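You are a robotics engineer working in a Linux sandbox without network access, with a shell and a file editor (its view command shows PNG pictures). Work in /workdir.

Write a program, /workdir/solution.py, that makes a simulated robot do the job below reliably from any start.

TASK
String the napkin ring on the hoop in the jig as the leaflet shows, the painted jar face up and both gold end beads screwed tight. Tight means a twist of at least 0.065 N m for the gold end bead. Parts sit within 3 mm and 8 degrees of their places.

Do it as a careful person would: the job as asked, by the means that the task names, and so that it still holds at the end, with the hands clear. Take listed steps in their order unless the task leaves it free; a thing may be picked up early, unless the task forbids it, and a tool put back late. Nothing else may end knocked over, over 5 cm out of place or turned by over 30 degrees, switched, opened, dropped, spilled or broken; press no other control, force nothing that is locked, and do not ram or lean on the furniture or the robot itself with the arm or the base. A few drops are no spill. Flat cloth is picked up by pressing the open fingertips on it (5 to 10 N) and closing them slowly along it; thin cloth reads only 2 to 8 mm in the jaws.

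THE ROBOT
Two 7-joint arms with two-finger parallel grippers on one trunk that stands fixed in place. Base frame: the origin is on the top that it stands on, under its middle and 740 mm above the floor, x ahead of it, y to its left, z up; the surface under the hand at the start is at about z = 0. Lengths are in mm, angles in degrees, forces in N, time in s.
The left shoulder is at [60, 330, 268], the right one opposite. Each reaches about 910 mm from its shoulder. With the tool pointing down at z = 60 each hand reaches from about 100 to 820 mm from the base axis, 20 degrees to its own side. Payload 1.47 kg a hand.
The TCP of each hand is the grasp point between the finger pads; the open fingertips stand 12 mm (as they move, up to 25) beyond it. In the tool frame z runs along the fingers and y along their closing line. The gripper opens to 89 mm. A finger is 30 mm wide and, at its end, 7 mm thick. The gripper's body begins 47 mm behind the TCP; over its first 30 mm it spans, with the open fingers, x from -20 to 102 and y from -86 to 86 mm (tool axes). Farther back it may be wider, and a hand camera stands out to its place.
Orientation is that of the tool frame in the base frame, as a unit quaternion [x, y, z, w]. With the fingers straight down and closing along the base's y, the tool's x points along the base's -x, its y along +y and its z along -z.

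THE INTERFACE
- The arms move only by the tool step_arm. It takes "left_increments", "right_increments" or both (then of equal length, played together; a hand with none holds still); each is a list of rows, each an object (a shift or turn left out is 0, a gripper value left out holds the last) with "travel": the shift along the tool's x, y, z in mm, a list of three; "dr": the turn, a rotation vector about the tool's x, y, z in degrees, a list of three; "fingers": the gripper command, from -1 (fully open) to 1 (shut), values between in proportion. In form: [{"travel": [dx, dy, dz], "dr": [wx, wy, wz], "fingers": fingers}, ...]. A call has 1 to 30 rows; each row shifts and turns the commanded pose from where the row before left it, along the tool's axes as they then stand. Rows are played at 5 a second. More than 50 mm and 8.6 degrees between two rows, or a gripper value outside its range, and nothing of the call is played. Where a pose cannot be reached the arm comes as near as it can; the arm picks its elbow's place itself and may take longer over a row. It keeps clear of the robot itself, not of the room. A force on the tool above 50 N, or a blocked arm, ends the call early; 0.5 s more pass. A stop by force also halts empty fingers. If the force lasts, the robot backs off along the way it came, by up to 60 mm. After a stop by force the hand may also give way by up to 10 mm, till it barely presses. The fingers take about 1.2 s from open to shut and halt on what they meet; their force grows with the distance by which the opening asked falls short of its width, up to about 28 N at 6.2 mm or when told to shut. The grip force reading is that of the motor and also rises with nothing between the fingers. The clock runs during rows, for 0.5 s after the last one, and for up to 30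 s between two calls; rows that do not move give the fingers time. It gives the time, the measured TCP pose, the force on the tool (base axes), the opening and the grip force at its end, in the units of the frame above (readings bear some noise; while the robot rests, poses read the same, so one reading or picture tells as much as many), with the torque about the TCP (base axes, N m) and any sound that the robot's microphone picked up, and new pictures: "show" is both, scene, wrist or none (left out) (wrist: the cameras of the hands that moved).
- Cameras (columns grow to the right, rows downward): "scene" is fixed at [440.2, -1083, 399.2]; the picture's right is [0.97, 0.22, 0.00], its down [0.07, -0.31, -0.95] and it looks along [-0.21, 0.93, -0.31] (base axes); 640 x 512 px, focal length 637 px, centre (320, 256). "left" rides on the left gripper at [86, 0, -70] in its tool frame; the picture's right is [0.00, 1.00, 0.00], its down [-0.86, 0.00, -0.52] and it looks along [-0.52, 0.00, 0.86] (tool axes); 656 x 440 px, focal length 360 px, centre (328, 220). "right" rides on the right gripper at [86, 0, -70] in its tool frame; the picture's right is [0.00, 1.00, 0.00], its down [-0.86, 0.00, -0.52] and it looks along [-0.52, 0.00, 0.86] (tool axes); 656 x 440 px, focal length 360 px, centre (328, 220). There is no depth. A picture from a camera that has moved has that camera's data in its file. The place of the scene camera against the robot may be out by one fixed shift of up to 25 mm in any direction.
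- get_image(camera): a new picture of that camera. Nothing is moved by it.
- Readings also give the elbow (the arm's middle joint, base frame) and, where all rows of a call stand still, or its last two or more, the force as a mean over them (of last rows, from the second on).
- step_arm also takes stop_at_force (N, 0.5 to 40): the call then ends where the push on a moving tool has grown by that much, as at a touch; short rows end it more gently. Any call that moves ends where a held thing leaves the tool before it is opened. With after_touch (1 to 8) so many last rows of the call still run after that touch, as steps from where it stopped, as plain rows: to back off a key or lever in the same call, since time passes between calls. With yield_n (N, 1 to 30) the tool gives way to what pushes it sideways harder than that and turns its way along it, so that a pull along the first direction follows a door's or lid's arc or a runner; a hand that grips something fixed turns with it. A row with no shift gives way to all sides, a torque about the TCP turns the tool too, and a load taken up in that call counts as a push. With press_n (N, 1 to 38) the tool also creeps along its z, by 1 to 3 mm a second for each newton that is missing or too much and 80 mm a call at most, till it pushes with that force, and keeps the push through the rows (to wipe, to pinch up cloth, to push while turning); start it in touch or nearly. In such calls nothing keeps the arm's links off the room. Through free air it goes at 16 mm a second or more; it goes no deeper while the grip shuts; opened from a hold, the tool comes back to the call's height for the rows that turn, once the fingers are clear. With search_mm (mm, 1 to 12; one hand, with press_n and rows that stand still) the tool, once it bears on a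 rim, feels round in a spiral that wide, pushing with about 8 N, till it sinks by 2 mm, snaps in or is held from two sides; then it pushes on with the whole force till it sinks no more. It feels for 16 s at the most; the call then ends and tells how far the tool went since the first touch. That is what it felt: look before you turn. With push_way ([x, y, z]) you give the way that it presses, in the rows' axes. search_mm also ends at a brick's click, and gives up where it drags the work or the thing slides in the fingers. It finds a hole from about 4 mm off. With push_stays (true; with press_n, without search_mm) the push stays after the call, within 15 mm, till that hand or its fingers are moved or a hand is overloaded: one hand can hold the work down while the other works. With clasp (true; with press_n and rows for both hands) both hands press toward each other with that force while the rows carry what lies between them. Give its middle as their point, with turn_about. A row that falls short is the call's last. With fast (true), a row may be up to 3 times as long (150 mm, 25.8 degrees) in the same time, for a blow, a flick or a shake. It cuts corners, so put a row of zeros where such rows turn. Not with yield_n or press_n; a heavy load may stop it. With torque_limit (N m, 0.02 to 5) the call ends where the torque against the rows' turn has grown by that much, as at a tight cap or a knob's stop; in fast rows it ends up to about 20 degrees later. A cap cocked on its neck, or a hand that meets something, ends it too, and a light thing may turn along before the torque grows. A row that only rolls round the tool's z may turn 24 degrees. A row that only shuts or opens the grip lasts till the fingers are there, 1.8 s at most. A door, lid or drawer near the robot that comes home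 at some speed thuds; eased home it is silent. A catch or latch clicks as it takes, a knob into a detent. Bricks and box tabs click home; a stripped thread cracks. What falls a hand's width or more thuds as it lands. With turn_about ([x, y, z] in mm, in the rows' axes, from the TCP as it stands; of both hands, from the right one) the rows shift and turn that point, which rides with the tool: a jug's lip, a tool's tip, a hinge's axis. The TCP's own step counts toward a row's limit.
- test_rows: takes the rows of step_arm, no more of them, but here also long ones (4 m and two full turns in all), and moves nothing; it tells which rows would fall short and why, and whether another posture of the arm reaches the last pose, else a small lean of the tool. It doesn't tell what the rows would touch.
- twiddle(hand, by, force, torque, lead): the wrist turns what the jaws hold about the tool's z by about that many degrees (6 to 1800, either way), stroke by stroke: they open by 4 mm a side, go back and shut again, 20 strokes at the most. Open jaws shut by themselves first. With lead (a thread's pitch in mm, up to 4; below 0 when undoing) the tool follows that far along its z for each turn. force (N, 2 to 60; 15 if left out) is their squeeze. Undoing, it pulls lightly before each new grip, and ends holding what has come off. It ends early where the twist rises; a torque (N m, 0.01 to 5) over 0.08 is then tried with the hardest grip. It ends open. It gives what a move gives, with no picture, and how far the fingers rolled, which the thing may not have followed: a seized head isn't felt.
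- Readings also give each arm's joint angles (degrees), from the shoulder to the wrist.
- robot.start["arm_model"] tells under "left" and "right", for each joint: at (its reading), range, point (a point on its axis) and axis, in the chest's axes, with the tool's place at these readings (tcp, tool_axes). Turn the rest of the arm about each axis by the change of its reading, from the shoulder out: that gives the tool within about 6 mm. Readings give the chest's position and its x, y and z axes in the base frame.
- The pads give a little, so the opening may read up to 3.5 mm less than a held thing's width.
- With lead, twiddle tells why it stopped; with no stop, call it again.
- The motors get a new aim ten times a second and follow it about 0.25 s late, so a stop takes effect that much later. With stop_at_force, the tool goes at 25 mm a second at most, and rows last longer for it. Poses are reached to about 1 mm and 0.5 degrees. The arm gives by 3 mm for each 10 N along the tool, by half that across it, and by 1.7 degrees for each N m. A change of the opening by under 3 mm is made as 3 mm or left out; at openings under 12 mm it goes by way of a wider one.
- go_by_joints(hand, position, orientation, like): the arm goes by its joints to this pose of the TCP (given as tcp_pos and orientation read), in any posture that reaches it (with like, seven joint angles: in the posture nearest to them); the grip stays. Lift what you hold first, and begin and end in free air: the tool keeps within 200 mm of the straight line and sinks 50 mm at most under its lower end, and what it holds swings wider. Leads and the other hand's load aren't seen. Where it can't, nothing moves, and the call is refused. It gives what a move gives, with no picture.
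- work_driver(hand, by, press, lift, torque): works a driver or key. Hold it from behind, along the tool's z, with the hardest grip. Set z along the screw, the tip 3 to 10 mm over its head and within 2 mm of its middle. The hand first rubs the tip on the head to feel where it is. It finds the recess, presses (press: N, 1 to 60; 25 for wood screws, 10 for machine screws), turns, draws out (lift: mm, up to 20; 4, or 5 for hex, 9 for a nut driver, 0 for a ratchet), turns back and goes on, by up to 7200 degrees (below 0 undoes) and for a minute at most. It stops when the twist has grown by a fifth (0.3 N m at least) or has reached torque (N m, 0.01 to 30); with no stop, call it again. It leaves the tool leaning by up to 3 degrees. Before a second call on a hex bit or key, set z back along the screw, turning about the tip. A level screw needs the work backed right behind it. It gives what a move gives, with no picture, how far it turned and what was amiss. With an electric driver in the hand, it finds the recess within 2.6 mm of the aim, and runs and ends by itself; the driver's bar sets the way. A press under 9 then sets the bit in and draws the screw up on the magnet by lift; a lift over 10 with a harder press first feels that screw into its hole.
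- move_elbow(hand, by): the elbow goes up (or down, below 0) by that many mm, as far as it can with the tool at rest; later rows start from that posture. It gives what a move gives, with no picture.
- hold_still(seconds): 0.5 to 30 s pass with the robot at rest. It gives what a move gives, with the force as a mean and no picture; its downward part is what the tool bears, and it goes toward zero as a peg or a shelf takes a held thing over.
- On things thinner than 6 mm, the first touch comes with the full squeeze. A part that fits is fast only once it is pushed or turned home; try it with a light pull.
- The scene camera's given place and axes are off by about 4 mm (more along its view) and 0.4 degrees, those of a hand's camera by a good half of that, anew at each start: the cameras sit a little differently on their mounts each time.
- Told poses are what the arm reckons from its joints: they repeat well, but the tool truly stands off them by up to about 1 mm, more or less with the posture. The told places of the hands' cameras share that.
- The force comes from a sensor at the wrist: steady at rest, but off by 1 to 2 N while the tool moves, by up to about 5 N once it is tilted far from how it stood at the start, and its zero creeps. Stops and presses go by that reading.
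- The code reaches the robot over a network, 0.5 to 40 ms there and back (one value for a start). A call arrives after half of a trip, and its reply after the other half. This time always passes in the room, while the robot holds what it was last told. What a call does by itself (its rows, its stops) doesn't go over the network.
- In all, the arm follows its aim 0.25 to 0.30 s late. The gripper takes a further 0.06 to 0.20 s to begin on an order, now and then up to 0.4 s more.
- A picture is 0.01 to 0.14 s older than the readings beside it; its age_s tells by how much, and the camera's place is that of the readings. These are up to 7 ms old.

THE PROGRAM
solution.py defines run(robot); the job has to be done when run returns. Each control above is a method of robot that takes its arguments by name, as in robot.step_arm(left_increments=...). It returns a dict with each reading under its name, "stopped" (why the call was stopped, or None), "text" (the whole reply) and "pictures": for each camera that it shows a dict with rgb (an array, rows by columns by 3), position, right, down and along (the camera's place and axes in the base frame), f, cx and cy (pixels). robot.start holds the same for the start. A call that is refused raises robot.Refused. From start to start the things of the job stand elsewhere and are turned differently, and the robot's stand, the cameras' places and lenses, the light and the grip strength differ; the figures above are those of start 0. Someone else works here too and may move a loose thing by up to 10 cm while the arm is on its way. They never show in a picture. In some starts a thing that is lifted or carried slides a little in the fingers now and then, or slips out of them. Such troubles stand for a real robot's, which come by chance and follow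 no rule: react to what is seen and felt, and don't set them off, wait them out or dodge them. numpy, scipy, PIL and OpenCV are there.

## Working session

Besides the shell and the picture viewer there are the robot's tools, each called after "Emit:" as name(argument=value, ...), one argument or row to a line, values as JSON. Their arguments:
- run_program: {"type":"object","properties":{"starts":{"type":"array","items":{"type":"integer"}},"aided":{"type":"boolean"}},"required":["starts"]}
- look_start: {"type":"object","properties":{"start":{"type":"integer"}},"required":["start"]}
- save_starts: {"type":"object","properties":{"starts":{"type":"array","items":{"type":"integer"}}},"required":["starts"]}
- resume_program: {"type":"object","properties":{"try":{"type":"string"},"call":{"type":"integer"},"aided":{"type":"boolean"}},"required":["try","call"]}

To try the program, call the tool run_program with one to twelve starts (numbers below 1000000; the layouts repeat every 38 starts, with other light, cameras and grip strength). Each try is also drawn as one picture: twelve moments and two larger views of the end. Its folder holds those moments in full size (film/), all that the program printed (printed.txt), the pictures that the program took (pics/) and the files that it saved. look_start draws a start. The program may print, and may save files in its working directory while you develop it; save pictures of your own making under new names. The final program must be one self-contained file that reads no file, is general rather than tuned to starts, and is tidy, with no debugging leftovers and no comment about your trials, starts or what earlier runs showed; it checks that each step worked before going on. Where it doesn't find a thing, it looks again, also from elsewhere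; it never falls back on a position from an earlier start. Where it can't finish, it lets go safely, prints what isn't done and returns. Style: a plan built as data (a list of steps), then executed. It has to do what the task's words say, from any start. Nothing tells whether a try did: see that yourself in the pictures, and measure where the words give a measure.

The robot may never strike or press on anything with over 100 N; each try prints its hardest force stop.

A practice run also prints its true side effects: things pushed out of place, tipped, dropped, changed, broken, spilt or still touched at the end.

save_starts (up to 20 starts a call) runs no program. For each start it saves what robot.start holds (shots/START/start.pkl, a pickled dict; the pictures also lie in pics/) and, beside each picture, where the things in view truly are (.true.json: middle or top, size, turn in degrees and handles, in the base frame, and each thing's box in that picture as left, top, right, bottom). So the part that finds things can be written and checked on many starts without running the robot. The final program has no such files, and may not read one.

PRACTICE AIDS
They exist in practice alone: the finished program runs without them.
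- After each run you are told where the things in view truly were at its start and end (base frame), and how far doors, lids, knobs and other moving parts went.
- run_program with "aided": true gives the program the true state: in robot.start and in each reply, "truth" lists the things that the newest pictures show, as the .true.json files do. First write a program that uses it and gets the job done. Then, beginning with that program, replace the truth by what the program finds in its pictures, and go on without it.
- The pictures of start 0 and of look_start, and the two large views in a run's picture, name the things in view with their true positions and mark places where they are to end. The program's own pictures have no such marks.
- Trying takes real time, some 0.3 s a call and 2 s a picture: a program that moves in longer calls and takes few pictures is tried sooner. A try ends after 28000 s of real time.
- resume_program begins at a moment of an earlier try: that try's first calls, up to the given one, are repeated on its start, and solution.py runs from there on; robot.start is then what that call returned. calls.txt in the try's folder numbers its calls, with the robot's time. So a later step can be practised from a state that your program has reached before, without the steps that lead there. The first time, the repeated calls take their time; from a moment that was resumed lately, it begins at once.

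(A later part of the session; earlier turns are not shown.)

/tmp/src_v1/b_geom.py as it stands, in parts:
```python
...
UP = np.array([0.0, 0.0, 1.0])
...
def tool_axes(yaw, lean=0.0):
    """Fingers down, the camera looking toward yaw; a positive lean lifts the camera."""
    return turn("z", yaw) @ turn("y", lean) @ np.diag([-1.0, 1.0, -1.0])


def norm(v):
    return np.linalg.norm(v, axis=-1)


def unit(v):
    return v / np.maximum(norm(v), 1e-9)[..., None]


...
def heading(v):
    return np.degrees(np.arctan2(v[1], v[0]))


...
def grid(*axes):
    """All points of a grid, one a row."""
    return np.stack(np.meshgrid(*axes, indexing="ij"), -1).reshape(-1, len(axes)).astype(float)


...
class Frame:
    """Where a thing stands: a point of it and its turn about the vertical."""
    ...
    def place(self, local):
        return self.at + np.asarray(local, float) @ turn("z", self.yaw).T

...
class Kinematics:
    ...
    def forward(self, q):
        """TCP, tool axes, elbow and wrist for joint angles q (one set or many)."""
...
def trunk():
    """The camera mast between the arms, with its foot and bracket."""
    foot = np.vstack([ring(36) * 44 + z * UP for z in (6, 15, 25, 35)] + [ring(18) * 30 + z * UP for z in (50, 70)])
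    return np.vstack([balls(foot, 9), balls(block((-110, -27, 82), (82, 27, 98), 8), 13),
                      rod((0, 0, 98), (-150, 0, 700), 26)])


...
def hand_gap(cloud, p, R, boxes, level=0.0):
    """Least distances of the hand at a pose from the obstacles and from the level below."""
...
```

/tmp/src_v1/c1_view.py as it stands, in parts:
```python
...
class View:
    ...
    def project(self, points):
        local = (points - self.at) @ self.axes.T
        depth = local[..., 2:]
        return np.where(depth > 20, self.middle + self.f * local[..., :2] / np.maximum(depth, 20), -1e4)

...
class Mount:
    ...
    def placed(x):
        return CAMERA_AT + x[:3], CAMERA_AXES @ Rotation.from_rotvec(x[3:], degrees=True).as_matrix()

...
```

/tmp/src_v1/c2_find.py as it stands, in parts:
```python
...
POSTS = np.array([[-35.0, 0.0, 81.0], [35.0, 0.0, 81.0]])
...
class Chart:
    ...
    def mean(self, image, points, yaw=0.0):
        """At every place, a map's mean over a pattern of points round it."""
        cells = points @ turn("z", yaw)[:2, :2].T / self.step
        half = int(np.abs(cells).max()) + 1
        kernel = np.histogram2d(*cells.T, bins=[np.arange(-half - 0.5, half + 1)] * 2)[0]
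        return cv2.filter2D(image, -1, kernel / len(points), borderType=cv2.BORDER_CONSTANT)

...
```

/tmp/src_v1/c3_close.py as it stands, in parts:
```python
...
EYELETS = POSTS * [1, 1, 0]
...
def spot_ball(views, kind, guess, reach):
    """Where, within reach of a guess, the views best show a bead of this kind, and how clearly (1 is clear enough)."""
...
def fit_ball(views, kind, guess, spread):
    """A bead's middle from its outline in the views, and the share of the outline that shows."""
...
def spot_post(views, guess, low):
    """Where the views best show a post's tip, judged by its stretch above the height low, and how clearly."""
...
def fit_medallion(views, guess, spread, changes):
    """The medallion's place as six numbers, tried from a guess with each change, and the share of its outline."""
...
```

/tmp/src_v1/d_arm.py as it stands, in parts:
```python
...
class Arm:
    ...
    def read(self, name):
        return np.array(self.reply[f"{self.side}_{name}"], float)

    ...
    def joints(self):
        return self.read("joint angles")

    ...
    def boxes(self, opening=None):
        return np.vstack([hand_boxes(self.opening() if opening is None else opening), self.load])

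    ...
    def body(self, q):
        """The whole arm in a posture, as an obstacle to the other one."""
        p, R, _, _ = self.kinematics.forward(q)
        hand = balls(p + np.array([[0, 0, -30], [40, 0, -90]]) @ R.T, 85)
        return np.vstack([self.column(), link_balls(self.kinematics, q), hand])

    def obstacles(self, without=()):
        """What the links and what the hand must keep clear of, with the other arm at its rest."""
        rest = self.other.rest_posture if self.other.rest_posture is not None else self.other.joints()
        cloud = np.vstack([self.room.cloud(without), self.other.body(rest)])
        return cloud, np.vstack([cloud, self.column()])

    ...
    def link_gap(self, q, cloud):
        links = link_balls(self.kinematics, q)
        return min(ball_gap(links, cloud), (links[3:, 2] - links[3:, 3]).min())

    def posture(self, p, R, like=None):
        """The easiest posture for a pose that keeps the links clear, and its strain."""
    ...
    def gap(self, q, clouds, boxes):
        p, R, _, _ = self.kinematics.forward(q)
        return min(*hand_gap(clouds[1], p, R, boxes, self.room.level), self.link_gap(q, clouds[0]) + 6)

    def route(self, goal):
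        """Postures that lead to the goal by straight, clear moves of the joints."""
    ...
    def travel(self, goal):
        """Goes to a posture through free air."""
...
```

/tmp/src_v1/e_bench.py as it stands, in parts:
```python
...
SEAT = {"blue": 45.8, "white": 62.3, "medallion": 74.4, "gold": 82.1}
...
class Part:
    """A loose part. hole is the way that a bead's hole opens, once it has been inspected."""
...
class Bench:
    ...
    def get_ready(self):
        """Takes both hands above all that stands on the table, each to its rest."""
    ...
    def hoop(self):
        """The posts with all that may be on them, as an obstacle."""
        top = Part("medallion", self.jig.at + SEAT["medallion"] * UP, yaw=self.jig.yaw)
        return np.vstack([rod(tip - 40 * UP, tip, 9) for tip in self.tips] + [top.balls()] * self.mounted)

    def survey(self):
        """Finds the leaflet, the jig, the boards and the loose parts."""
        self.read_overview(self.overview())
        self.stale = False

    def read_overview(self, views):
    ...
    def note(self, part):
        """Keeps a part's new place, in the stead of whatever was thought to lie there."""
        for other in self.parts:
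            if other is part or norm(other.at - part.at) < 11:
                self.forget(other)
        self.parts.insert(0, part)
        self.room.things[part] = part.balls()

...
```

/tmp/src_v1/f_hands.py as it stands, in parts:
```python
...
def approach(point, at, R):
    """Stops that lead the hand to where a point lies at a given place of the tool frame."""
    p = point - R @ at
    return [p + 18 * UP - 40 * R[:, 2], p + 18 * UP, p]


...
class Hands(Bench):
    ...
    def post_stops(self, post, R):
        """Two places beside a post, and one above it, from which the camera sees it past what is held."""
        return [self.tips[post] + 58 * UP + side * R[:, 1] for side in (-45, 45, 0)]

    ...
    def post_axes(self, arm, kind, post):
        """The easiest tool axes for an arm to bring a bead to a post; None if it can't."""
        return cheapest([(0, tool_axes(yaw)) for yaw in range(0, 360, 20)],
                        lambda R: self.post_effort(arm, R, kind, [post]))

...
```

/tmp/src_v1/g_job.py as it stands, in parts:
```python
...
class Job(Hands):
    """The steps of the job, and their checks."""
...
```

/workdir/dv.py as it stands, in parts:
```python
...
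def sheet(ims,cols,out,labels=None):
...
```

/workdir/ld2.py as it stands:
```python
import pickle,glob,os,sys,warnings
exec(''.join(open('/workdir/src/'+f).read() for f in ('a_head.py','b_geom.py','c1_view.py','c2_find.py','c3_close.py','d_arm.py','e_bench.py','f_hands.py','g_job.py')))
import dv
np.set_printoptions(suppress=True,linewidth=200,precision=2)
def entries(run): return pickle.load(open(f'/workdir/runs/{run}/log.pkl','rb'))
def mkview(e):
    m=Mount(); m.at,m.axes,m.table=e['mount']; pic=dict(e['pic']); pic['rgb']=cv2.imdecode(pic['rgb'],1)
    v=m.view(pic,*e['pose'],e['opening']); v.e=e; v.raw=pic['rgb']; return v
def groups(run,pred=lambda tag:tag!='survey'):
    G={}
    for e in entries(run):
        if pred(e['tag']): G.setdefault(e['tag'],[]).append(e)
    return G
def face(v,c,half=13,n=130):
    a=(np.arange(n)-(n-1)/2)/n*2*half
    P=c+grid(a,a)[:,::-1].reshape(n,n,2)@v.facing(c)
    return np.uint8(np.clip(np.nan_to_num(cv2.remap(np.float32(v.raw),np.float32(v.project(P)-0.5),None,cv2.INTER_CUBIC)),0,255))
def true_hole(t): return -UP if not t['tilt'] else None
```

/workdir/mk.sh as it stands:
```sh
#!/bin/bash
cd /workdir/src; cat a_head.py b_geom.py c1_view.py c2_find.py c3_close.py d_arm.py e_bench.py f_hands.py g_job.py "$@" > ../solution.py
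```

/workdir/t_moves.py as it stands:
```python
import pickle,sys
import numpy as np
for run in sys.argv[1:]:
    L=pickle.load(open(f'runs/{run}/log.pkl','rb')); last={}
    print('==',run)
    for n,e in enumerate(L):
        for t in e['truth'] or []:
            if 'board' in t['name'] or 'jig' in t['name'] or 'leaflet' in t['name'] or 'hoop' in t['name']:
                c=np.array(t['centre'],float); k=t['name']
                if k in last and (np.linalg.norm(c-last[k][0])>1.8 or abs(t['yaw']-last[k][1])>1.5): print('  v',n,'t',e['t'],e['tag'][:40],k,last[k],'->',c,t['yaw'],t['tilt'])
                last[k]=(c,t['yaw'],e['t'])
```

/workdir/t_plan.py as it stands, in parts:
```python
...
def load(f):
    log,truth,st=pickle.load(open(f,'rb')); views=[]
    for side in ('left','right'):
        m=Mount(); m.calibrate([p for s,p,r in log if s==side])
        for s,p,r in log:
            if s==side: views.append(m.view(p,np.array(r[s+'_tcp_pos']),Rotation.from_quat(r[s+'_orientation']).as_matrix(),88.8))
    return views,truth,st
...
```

View /workdir/v/a.png

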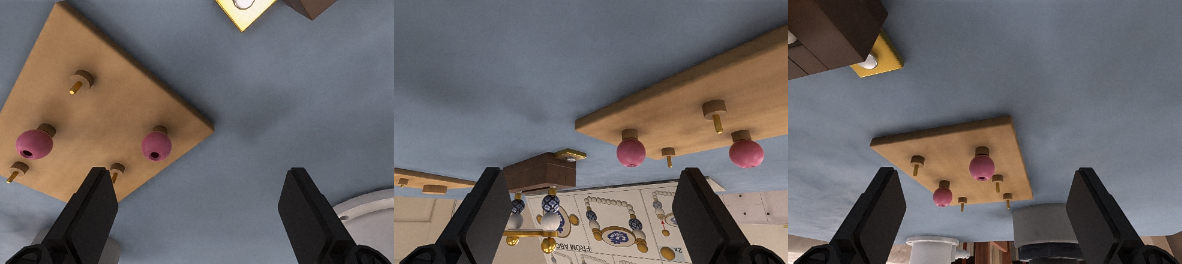

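```bash
cd /workdir; cat > t_a.py <<'EOF'
exec(open("ld2.py").read())
E=entries('020_start0')
class Fake:
    def __init__(s,st): s.start=st
j=Job(Fake(pickle.load(open('shots/0/start.pkl','rb'))))
for arm in j.arms:
    arm.rest_posture=arm.posture(arm.kinematics.shoulder*[1,1,0]+[220,arm.sign*250,350],tool_axes(-arm.sign*150))[0]; arm.parked=True
j.read_overview([mkview(e) for e in E[:12]]); j.mounted=True
print([k for k in j.room.things if isinstance(k,str)], j.room.things['bead board'][:,:2].mean(0))
j.read_overview([mkview(e) for e in E[101:113]])
print([k for k in j.room.things if isinstance(k,str)], j.room.things['bead board'][:,:2].mean(0), [(p.kind,p.at) for p in j.room.things if not isinstance(p,str)])
arm=j.arms[0]
q=[arm.posture(*E[n]['pose'])[0] for n in (114,115)]
print(q)
arm.reply=dict(arm.reply); arm.reply['left_joint angles']=q[0]
path=[q[0]]+arm.route(q[1])
cl=arm.obstacles(); bx=arm.boxes()
for a,b in zip(path,path[1:]):
    print('leg',a,b)
    for s in np.linspace(0,1,9):
        p,R,_,_=arm.kinematics.forward(a+(b-a)*s); print('  ',p,R[:,2],hand_gap(cl[1],p,R,bx))
EOF
python3 t_a.py
```

```text
['trunk', 'leaflet', 'jig', 'hoop', 'bead board', 'bead board pegs', 'medallion board', 'medallion board pegs'] [171. -66.]
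['trunk', 'leaflet', 'jig', 'hoop', 'medallion board', 'medallion board pegs', 'bead board', 'bead board pegs'] [171. -66.] [('white', array([ 834., -426.,    7.])), ('white', array([ 826., -410.,   22.])), ('pink', array([ 188., -122.,   22.])), ('pink', array([190., -50.,  22.]))]
[array([ 96.45,  22.21,  -7.29, 123.48, -50.28,  46.77, -51.  ]), array([74.8 , 36.5 , -3.14, 93.22,  6.93, 74.07,  9.  ])]
leg [ 96.45  22.21  -7.29 123.48 -50.28  46.77 -51.  ] [104.57   9.84 -14.15 122.11 -42.36  57.06 -63.  ]
   [ 171.2 -145.5   55. ] [ 0.6 -0.  -0.8] (np.float64(20.01924353498648), np.float64(32.661547011468826))
   [ 172.16 -147.23   68.92] [ 0.6 -0.  -0.8] (np.float64(28.44799768472695), np.float64(45.88018688217813))
   [ 172.81 -148.44   82.66] [ 0.61 -0.   -0.79] (np.float64(38.331520602648325), np.float64(59.11642629363571))
   [ 173.17 -149.14   96.21] [ 0.61 -0.   -0.79] (np.float64(40.0), np.float64(72.35844300093255))
   [ 173.25 -149.35  109.54] [ 0.61 -0.   -0.79] (np.float64(40.0), np.float64(85.57622976825954))
   [ 173.08 -149.07  122.6 ] [ 0.61 -0.   -0.79] (np.float64(38.50314826669489), np.float64(98.741925176634))
   [ 172.67 -148.33  135.38] [ 0.61 -0.   -0.79] (np.float64(37.70678356650558), np.float64(111.82990440889697))
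   [ 172.04 -147.13  147.85] [ 0.6 -0.  -0.8] (np.float64(36.28759423118041), np.float64(124.81684421050485))
   [ 171.2 -145.5  160. ] [ 0.6 -0.  -0.8] (np.float64(30.679404650400073), np.float64(137.66154701146849))
leg [104.57   9.84 -14.15 122.11 -42.36  57.06 -63.  ] [74.8  36.5  -3.14 93.22  6.93 74.07  9.  ]
   [ 171.2 -145.5  160. ] [ 0.6 -0.  -0.8] (np.float64(30.679404650400073), np.float64(137.66154701146849))
   [ 181.67 -143.1   147.56] [ 0.55  0.09 -0.83] (np.float64(21.349427096931123), np.float64(125.68644409122302))
   [ 189.41 -140.82  134.09] [ 0.48  0.17 -0.86] (np.float64(17.94854925759786), np.float64(110.54277415805724))
   [ 194.57 -139.1   120.  ] [ 0.39  0.24 -0.89] (np.float64(23.874682706295403), np.float64(96.01846232289932))
   [ 197.41 -138.39  105.76] [ 0.29  0.3  -0.91] (np.float64(32.32081927078413), np.float64(82.37301824839736))
   [ 198.27 -139.08   91.86] [ 0.18  0.34 -0.92] (np.float64(30.37002515052984), np.float64(69.79678861371701))
   [ 197.62 -141.54   78.81] [ 0.06  0.36 -0.93] (np.float64(24.086953039124857), np.float64(58.42522547873304))
   [ 196.04 -146.02   67.13] [-0.07  0.37 -0.93] (np.float64(28.874639855884645), np.float64(48.35980608643139))
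   [ 194.2 -152.7   57.3] [-0.2   0.35 -0.91] (np.float64(25.105808892706683), np.float64(39.69247557530741))
```

```bash
cd /workdir; cat > src/x3.py <<'EOF'

def run(robot):
    j=Job(robot); j.get_ready(); j.survey(); arm=j.arms[0]
    def board():
        r=robot.get_image(camera='left'); return [(t['centre'],t['yaw']) for t in r['truth'] if 'bead board' in t['name']]
    def go(q):
        p,R,_,_=arm.kinematics.forward(np.array(q)); t=arm.reply['t']
        arm.reply=robot.go_by_joints(hand='left',position=p.tolist(),like=list(q),orientation=Rotation.from_matrix(R).as_quat().tolist())
        print(arm.reply['t']-t,arm.joints(),arm.reply['stopped'],board()); print(arm.reply['text'][:300])
    arm.travel(np.array([96.45,22.21,-7.29,123.48,-50.28,46.77,-51.])); print(board())
    go([104.57,9.84,-14.15,122.11,-42.36,57.06,-63.]); go([74.8,36.5,-3.14,93.22,6.93,74.07,9.])
EOF
./mk.sh x3.py
```

```text
(no output)
```

Emit:
run_program(
  starts=[0],
  aided=true,
)

```text
start 0: the program ran to its end; ended at 65 s after 36 calls; force stops 0; side effects: none; picture: runs/021_start0/film.png
truly, at the start (base frame, mm): white bead middle [50.0, -98.0, 8.0], turned 110.0 degrees; blue bead middle [209.0, -228.0, 8.0], turned -172.0 degrees; blue bead middle [186.0, 23.0, 8.0], turned 86.0 degrees; white bead middle [434.0, -195.0, 8.0], turned 57.0 degrees; jar medallion middle [436.0, -409.0, 22.0], turned -65.0 degrees; gold end bead middle [383.0, -301.0, 6.0], turned -138.0 degrees; gold end bead middle [496.0, -490.0, 7.0], turned -141.0 degrees; napkin ring leaflet middle [578.0, -86.0, 133.0], turned -53.0 degrees; medallion board middle [412.0, -420.0, 10.0], turned -65.0 degrees; brass hoop middle [308.0, -209.0, 46.0], turned -45.0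 degrees; pink bead middle [192.0, -49.0, 22.0], turned -45.0 degrees; pink bead middle [190.0, -121.0, 22.0], turned -45.0 degrees; bead board middle [173.0, -67.0, 12.0], turned -45.0 degrees
truly, at the end (base frame, mm): white bead middle [50.0, -98.0, 8.0], turned 110.0 degrees; blue bead middle [209.0, -228.0, 8.0], turned -172.0 degrees; blue bead middle [186.0, 23.0, 8.0], turned 86.0 degrees; white bead middle [434.0, -195.0, 8.0], turned 57.0 degrees; jar medallion middle [436.0, -409.0, 22.0], turned -65.0 degrees; gold end bead middle [383.0, -301.0, 6.0], turned -138.0 degrees; gold end bead middle [496.0, -490.0, 7.0], turned -141.0 degrees; pink bead middle [190.0, -121.0, 22.0], turned -45.0 degrees; bead board middle [173.0, -67.0, 12.0], turned -45.0 degrees; pink bead middle [192.0, -49.0, 22.0], turned -45.0 degrees; brass hoop middle [308.0, -209.0, 46.0], turned -45.0 degrees; medallion board middle [412.0, -420.0, 10.0], turned -65.0 degrees; napkin ring leaflet middle [578.0, -86.0, 133.0], turned -53.0 degrees
[([173.0, -67.0, 12.0], -45.0)]
1.7999999999999972 [100.9   9.8 -10.3 122.  -43.1  57.4 -62.4] None [([173.0, -67.0, 12.0], -45.0)]
t: 62.3
left_tcp_pos: [171.0, -146.0, 159.8]
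left_orientation: [0.0, 0.949, -0.001, 0.316]
left_wrist_force: [0.3, 0.4, 1.0]
left_moment: [-0.05, 0.13, -0.06]
left_gripper_width: 88.8
left_finger_force: 0.0
left_joint angles: [100.9, 9.8, -10.3, 122.0, -43.1, 57.4, -62.4]
left_elbow: [50.0, 229.0, 5
2.299999999999997 [73.4 36.6 -1.5 93.1  6.1 74.   9.7] None [([173.0, -67.0, 12.0], -45.0)]
t: 64.6
left_tcp_pos: [194.0, -153.1, 56.8]
left_orientation: [0.849, -0.485, -0.181, -0.104]
left_wrist_force: [-0.5, 0.2, -0.3]
left_moment: [-0.02, -0.07, -0.04]
left_gripper_width: 88.8
left_finger_force: 0.0
left_joint angles: [73.4, 36.6, -1.5, 93.1, 6.1, 74.0, 9.7]
left_elbow: [122.9, 123.1,
```

```bash
cd /workdir; cat > t_a.py <<'EOF'
exec(open("ld2.py").read())
E=entries('020_start0')
class Fake:
    def __init__(s,st): s.start=st
j=Job(Fake(pickle.load(open('shots/0/start.pkl','rb'))))
for arm in j.arms:
    arm.rest_posture=arm.posture(arm.kinematics.shoulder*[1,1,0]+[220,arm.sign*250,350],tool_axes(-arm.sign*150))[0]; arm.parked=True
j.read_overview([mkview(e) for e in E[:12]])
arm=j.arms[0]
R=j.post_axes(arm,'blue',1); print(R, heading(R[:,0]))
goal=arm.posture(j.post_stops(1,R)[0],R)[0]
q0=arm.posture(np.array([209.2,-228.3,85.1]),tool_axes(-30))[0]
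print(q0,goal)
arm.reply=dict(arm.reply); arm.reply['left_joint angles']=q0; arm.reply['left_gripper_width']=17
path=[q0]+arm.route(goal)
cl=arm.obstacles(); bx=arm.boxes(); other=j.arms[1].body(j.arms[1].rest_posture)
for a,b in zip(path,path[1:]):
    print('leg',a,b)
    for s in np.linspace(0,1,7):
        q=a+(b-a)*s; p,R,el,wr=arm.kinematics.forward(q); print('  ',p,'%.0f'%heading(R[:,0]),el,wr,np.round([hand_gap(c,p,R,bx)[0] for c in (cl[1],other,trunk())]),np.round([arm.link_gap(q,c) for c in (other,trunk())]))
print(j.arms[1].rest_posture, j.arms[1].kinematics.forward(j.arms[1].rest_posture)[2:])
EOF
python3 t_a.py; sed -n 133,156p runs/020_start0/calls.txt
```

```text
[[ 0.77 -0.64  0.  ]
 [-0.64 -0.77  0.  ]
 [ 0.    0.   -1.  ]] -40.000000000000014
[  69.04   30.04    6.93  100.71   -4.55   49.52 -132.  ] [ 66.08  19.23  -4.27 107.34   1.75  53.49  21.  ]
leg [  69.04   30.04    6.93  100.71   -4.55   49.52 -132.  ] [  67.1    24.66    9.38   96.79   -4.56   58.92 -132.  ]
   [ 209.2 -228.3   85.1] 150 [122.79 148.65 495.37] [ 193.4  -153.96  331.8 ] [27. 27. 40.] [ 38. 146.]
   [ 209.34 -229.     96.65] 150 [122.15 152.25 498.36] [ 193.63 -154.63  343.35] [25. 25. 40.] [ 37. 148.]
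   [ 209.43 -229.42  108.26] 150 [121.45 155.87 501.3 ] [ 193.78 -155.04  354.96] [24. 24. 40.] [ 38. 150.]
   [ 209.47 -229.56  119.92] 150 [120.7  159.53 504.18] [ 193.83 -155.17  366.61] [24. 24. 40.] [ 39. 151.]
   [ 209.44 -229.43  131.62] 150 [119.89 163.22 507.  ] [ 193.79 -155.04  378.31] [24. 24. 40.] [ 41. 152.]
   [ 209.35 -229.    143.35] 150 [119.02 166.94 509.76] [ 193.65 -154.64  390.04] [24. 24. 40.] [ 44. 154.]
   [ 209.2 -228.3  155.1] 150 [118.1  170.69 512.46] [ 193.4  -153.96  401.8 ] [25. 25. 40.] [ 48. 155.]
leg [  67.1    24.66    9.38   96.79   -4.56   58.92 -132.  ] [ 66.08  19.23  -4.27 107.34   1.75  53.49  21.  ]
   [ 209.2 -228.3  155.1] 150 [118.1  170.69 512.46] [ 193.4  -153.96  401.8 ] [25. 25. 40.] [ 48. 155.]
   [ 227.5  -217.08  151.67] 178 [119.06 174.99 514.99] [ 207.88 -144.16  398.52] [23. 23. 40.] [ 67. 162.]
   [ 245.51 -205.15  148.58] -154 [119.95 179.41 517.49] [ 222.21 -133.61  395.51] [23. 23. 40.] [ 87. 170.]
   [ 263.18 -192.51  145.8 ] -125 [120.79 183.94 519.97] [ 236.31 -122.3   392.75] [31. 40. 40.] [107. 178.]
   [ 280.44 -179.18  143.3 ] -97 [121.55 188.58 522.41] [ 250.13 -110.26  390.21] [28. 40. 40.] [128. 185.]
   [ 297.21 -165.18  141.04] -68 [122.24 193.32 524.83] [263.58 -97.5  387.87] [26. 40. 40.] [149. 193.]
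   [ 313.44 -150.52  139.  ] -40 [122.86 198.18 527.2 ] [276.59 -84.05 385.7 ] [35. 40. 40.] [171. 200.]
[-46.9  -28.    -1.31 123.29  -0.62  84.71 -18.  ] (array([  -3.12, -264.21,  551.14]), array([ 229.25, -523.52,  596.7 ]))
133 235.0 s go_by_joints
134 235.0 s get_image
135 237.2 s go_by_joints
136 239.9 s go_by_joints
137 244.1 s go_by_joints
138 247.3 s go_by_joints
139 248.5 s go_by_joints
140 248.5 s get_image
141 253.5 s go_by_joints
142 254.4 s go_by_joints
143 254.5 s get_image
144 256.6 s go_by_joints
145 257.9 s go_by_joints
146 259.6 s step_arm
147 259.6 s get_image
148 262.1 s step_arm
149 265.1 s step_arm
150 266.4 s step_arm
151 268.6 s step_arm
152 271.1 s go_by_joints
153 272.9 s step_arm
154 276.2 s step_arm
155 277.6 s step_arm
156 279.7 s step_arm
```

```bash
cd /workdir; cat > t_b.py <<'EOF'
exec(open("ld2.py").read())
for run in ('020_start0','020_start2','020_start14'):
    E=entries(run); hoop=[t for e in E for t in e['truth'] or [] if 'hoop' in t['name']][-1]
    tips=Frame(np.array(hoop['centre'],float)*[1,1,0],hoop['yaw']).place(POSTS)
    n=0
    while n<len(E)-1:
        e=E[n]
        if e['tag'].startswith(('threaded  gold','on_hoop','tighten','find_post')) and E[n+1]['tag']==e['tag'] and any('jar' in t['name'] and t['centre'][2]>70 and t['centre'][2]<76 for t in e['truth']):
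            V=[mkview(x) for x in E[n:n+2]]
            for tip in tips:
                seat=np.r_[tip[:2],82.]
                if min(norm(v.at-seat) for v in V)>200: continue
                T=[t['centre'] for x in E[n:n+2] for t in x['truth'] if 'gold' in t['name'] and norm(np.array(t['centre'])-seat)<5]
                at,c=spot_ball(V,'gold',seat-0.7*UP,(1.5,1.5,1.5)); a2,sh=fit_ball(V,'gold',at,(1,1,1))
                print(run[4:],n,e['tag'][:22].ljust(22),'THERE' if T else 'absent','%.2f'%c,'share %.2f'%sh,a2-seat)
            n+=1
        n+=1
EOF
python3 t_b.py
```

```text
start0 79 on_hoop                absent 1.06 share 0.60 [-1.35 -1.19  0.16]
start0 79 on_hoop                absent 1.11 share 0.61 [-2.63  1.78 -3.21]
start0 82 find_post  right y180/ absent 0.51 share 0.39 [ 0.81 -2.85  1.02]
start0 82 find_post  right y180/ absent 1.00 share 0.46 [ 2.68  1.39 -5.03]
start0 85 threaded  gold 0       absent 0.83 share 0.43 [ 2.75 -1.6  -2.99]
start0 85 threaded  gold 0       THERE 1.25 share 0.68 [ 0.12 -1.68 -1.5 ]
start0 87 tighten  0             absent 0.54 share 0.36 [-3.15  0.87 -2.74]
start0 87 tighten  0             THERE 1.34 share 0.73 [0.08 0.58 0.87]
start0 90 find_post  right y-160 absent 1.04 share 0.59 [ 3.5   1.06 -4.28]
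start0 90 find_post  right y-160 THERE 1.52 share 0.90 [-0.19  0.9  -1.03]
start0 93 threaded  gold 1       THERE 1.04 share 0.91 [0.2  0.05 0.33]
start0 93 threaded  gold 1       THERE 1.42 share 0.84 [ 0.1  -0.03 -0.78]
start0 99 threaded  gold 1       THERE 1.02 share 0.60 [ 2.05 -0.49 -2.31]
start0 99 threaded  gold 1       THERE 1.58 share 0.78 [-0.35  0.45 -0.61]
start0 123 threaded  gold 1       THERE 1.43 share 0.85 [-0.82  0.16  0.24]
start0 123 threaded  gold 1       THERE 1.24 share 0.62 [-1.02 -0.04 -1.22]
start0 125 tighten  1             THERE 1.58 share 0.84 [-1.18  0.26  0.11]
start0 125 tighten  1             THERE 1.26 share 0.73 [-0.98  0.02 -2.22]
start2 68 on_hoop                absent 0.81 share 0.47 [ 1.68 -0.3  -2.13]
start2 68 on_hoop                absent 0.64 share 0.39 [-2.85  1.2  -3.48]
start2 71 find_post  right y-160 absent 1.09 share 0.51 [ 3.05 -0.53 -4.01]
start2 71 find_post  right y-160 absent 0.81 share 0.42 [ 0.58 -0.32 -1.02]
start2 74 threaded  gold 0       THERE 0.98 share 0.68 [-0.09  0.25 -0.28]
start2 74 threaded  gold 0       absent 0.74 share 0.61 [-2.4  -0.14 -5.61]
start2 76 tighten  0             THERE 1.38 share 0.70 [ 0.07  0.27 -0.02]
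start2 76 tighten  0             absent 0.76 share 0.46 [ 0.59 -0.65 -1.01]
start2 79 find_post  right y180/ absent 0.83 share 0.39 [ 0.91  0.29 -3.71]
start2 82 threaded  gold 1       THERE 1.24 share 0.74 [-0.35  0.   -1.37]
start2 82 threaded  gold 1       THERE 1.11 share 0.80 [-0.65 -0.3  -0.64]
start2 84 tighten  1             THERE 1.27 share 0.85 [-0.51 -0.44 -0.9 ]
start14 84 on_hoop                absent 0.75 share 0.39 [-1.37  1.54 -2.09]
start14 84 on_hoop                absent 0.54 share 0.35 [-0.74  0.66  1.61]
start14 87 find_post  right y-160 absent 1.06 share 0.61 [ 3.59  0.   -4.3 ]
start14 87 find_post  right y-160 absent 0.72 share 0.45 [ 1.61  0.17 -0.35]
start14 90 threaded  gold 0       THERE 1.12 share 0.82 [0.35 0.64 0.07]
start14 90 threaded  gold 0       absent 0.52 share 0.35 [-0.16  3.98 -1.01]
start14 92 tighten  0             THERE 1.38 share 0.75 [0.9  0.51 0.5 ]
start14 92 tighten  0             absent 0.70 share 0.43 [1.83 0.15 0.13]
start14 95 find_post  right y180/ absent 0.66 share 0.31 [ 0.04  0.42 -0.21]
start14 98 threaded  gold 1       THERE 1.26 share 0.64 [ 0.24  0.67 -1.  ]
start14 98 threaded  gold 1       THERE 1.16 share 0.80 [ 0.38  0.39 -0.09]
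start14 100 tighten  1             THERE 1.27 share 0.92 [ 0.08  0.45 -0.71]
```

```bash
cd /workdir; cat > t_a.py <<'EOF'
exec(open("ld2.py").read())
E=entries('020_start0')
class Fake:
    def __init__(s,st): s.start=st
j=Job(Fake(pickle.load(open('shots/0/start.pkl','rb'))))
for arm in j.arms:
    arm.rest_posture=arm.posture(arm.kinematics.shoulder*[1,1,0]+[220,arm.sign*250,350],tool_axes(-arm.sign*150))[0]; arm.parked=True
j.read_overview([mkview(e) for e in E[:12]])
print([(E[n]['side'],E[n]['pose'][0]) for n in (39,40,41)])
arm=j.arms[0]; b=Part('blue',np.array([209.5,-227.6,8]),-UP); j.note(b)
R=tool_axes(-30); goal=arm.posture(approach(b.at,np.array([0,0,19.1]),R)[0],R)[0]
q0=arm.rest_posture
arm.reply=dict(arm.reply); arm.reply['left_joint angles']=q0
cl=arm.obstacles(); bx=arm.boxes(); other=j.arms[1].body(j.arms[1].rest_posture)
print(q0,goal,arm.gap(goal,cl,bx))
for z,pull in ((160,0),(250,0),(360,0),(360,100)):
  p=arm.kinematics.forward(goal)[0]; via=arm.posture(p+(z-p[2])*UP+pull*unit((arm.kinematics.shoulder-p)*[1,1,0]),R,like=goal)[0]
  if via is None: print(z,None); continue
  print(z,via,[round(min(arm.gap(q,cl,bx) for q in np.linspace(a,b,40))) for a,b in ((q0,via),(via,goal))])
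EOF
python3 t_a.py
cat > t_b.py <<'EOF'
exec(open("ld2.py").read())
for run in ('020_start0','020_start2','020_start14'):
    E=entries(run); hoop=[t for e in E for t in e['truth'] or [] if 'hoop' in t['name']][-1]
    tips=Frame(np.array(hoop['centre'],float)*[1,1,0],hoop['yaw']).place(POSTS)
    n=0; out={}
    while n<len(E)-1:
        e=E[n]
        if e['tag'].startswith(('threaded  blue','threaded  white')) and E[n+1]['tag']==e['tag']:
            V=[mkview(x) for x in E[n:n+2]]
            for tip in tips:
              for k in ('blue','white'):
                seat=np.r_[tip[:2],SEAT[k]]
                if max(norm(v.project(seat)-v.middle) for v in V)>90: continue
                T=[t['centre'] for x in E[n:n+2] for t in x['truth'] if k in t['name'] and norm(np.array(t['centre'])-seat)<5]
                at,c=spot_ball(V,k,seat,(4,4,6)); out.setdefault((k,bool(T)),[]).append(round(float(c),2))
            x,share=fit_medallion(V,np.r_[tips.mean(0)[:2],74.7,0,0,hoop['yaw']],(2,2,2,4,2,2),grid([-2,2],[-2,2],[0],[0],[0],[0])); out.setdefault('nomed',[]).append(round(float(share),2))
            n+=1
        n+=1
    print(run,out)
EOF
python3 t_b.py
```

```text
[('right', array([ 338.1, -233.4,   96.9])), ('right', array([ 211.6, -228. ,   58.4])), ('right', array([ 210. , -221.2,   58.3]))]
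[-46.9  -28.    -1.31 123.29  -0.62  84.71 -18.  ] [  68.88   29.94    7.04  100.88   -4.62   49.46 -132.  ] 24.277754605356947
160 [  66.76   24.26    9.74   96.58   -4.62   59.55 -132.  ] [-14, 8]
250 [  64.62   20.78   12.8    86.84   -4.72   72.9  -132.  ] [4, 1]
360 [  75.     22.71   -0.     65.38    0.     91.91 -135.  ] [40, 8]
360 [  75.47    0.12   -0.47   95.1     0.     84.78 -135.  ] [40, 7]
020_start0 {('blue', True): [2.2, 2.32, 1.56, 1.64], ('white', False): [0.58, 0.34, 0.26, 0.47], 'nomed': [0.39, 0.37, 0.41, 0.32, 0.35, 0.41], ('blue', False): [0.46, 0.4], ('white', True): [1.49, 1.53]}
020_start2 {('blue', True): [2.23, 2.36, 1.14, 1.22], ('white', False): [0.53, 0.5], 'nomed': [0.27, 0.24, 0.26, 0.38], ('white', True): [1.5, 1.47]}
020_start14 {('blue', True): [2.28, 2.19, 1.19, 1.08], ('white', False): [0.55, 0.44], 'nomed': [0.31, 0.34, 0.32, 0.38], ('white', True): [1.46, 1.41]}
```

```bash
cd /workdir; cat > t_b.py <<'EOF'
exec(open("ld2.py").read())
ims=[]
for run in ('020_start0','020_start2','020_start14'):
    E=entries(run); hoop=[t for e in E for t in e['truth'] or [] if 'hoop' in t['name']][-1]
    tips=Frame(np.array(hoop['centre'],float)*[1,1,0],hoop['yaw']).place(POSTS)
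    def pair(n): return [mkview(x) for x in E[n:n+2]]
    idx=[n for n in range(len(E)-1) if E[n]['tag']==E[n+1]['tag'] and E[n]['tag'].startswith(('find_post','tighten'))]
    for n in idx:
        tag=E[n]['tag']
        if not('gold' in tag or 'medal' in tag or 'tighten' in tag): continue
        V=pair(n); mid=(E[n]['pose'][0]+E[n+1]['pose'][0])/2; k=np.argmin(norm(tips[:,:2]-mid[:2])); tip=tips[k]
        s=f"{run[4:]} {n} {E[n]['side']} {tag.split()[0]:9} {tag.split()[-2][:4]} post{k} "
        if 'medal' in tag: at,c=spot_post(V,tip,72); print(s,(at-tip)[:2])
        elif 'tighten' in tag: print(s,fit_ball(V,'gold',spot_ball(V,'gold',tip+UP,(2,2,1))[0],(1,1,.3))[0]-tip)
        else:
            o=[]
            for sp in ((2,2,2,4,2,2),(2,2,.1,1,.3,1)):
                x,sh=fit_medallion(V,np.r_[tips.mean(0)[:2],75,0,0,hoop['yaw']],sp,grid([-2,2],[-2,2],[0],[0],[0],[0])); at,ax=placed(x); o.append((at+ax@EYELETS[k]-tip)[:2])
            at,c=spot_post(V,tip,76); print(s,*o,(at-tip)[:2],'%.2f'%c)
            ims+=[face(v,tip-3*UP,12,120) for v in V]
dv.sheet(ims,6,'v/a.png')
EOF
python3 t_b.py
```

```text
start0 74 right find_post meda post1  [0.1 0.4]
start0 76 right find_post meda post0  [0.05 0.25]
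start0 82 right find_post gold post1  [1.23 0.67] [0.11 1.13] [ 0.5 -1. ] 0.52
start0 87 right tighten   tigh post1  [0.32 0.62 2.33]
start0 90 right find_post gold post0  [0.35 1.22] [0.17 1.21] [ 1.25 -0.85] 0.44
start0 125 left tighten   tigh post0  [-1.08  0.03  1.53]
start2 63 right find_post meda post0  [-0.4   0.15]
start2 65 right find_post meda post1  [0.15 0.35]
start2 71 right find_post gold post0  [-0.64  0.17] [-0.68  0.09] [2.2  0.95] 0.48
start2 76 right tighten   tigh post0  [0.53 0.73 1.85]
start2 79 right find_post gold post1  [-0.49 -0.05] [-0.22 -0.07] [3.3 0.1] 0.49
start2 84 right tighten   tigh post1  [-0.06 -0.53  0.8 ]
start14 79 right find_post meda post0  [0.2 0.5]
start14 81 right find_post meda post1  [0.45 0.7 ]
start14 87 right find_post gold post0  [0.53 1.02] [0.31 0.72] [ 0.95 -1.3 ] 0.41
start14 92 right tighten   tigh post0  [0.93 0.51 1.61]
start14 95 right find_post gold post1  [0.54 0.84] [0.64 0.85] [3.7 0.9] 0.48
start14 100 right tighten   tigh post1  [0.37 0.44 0.73]
```

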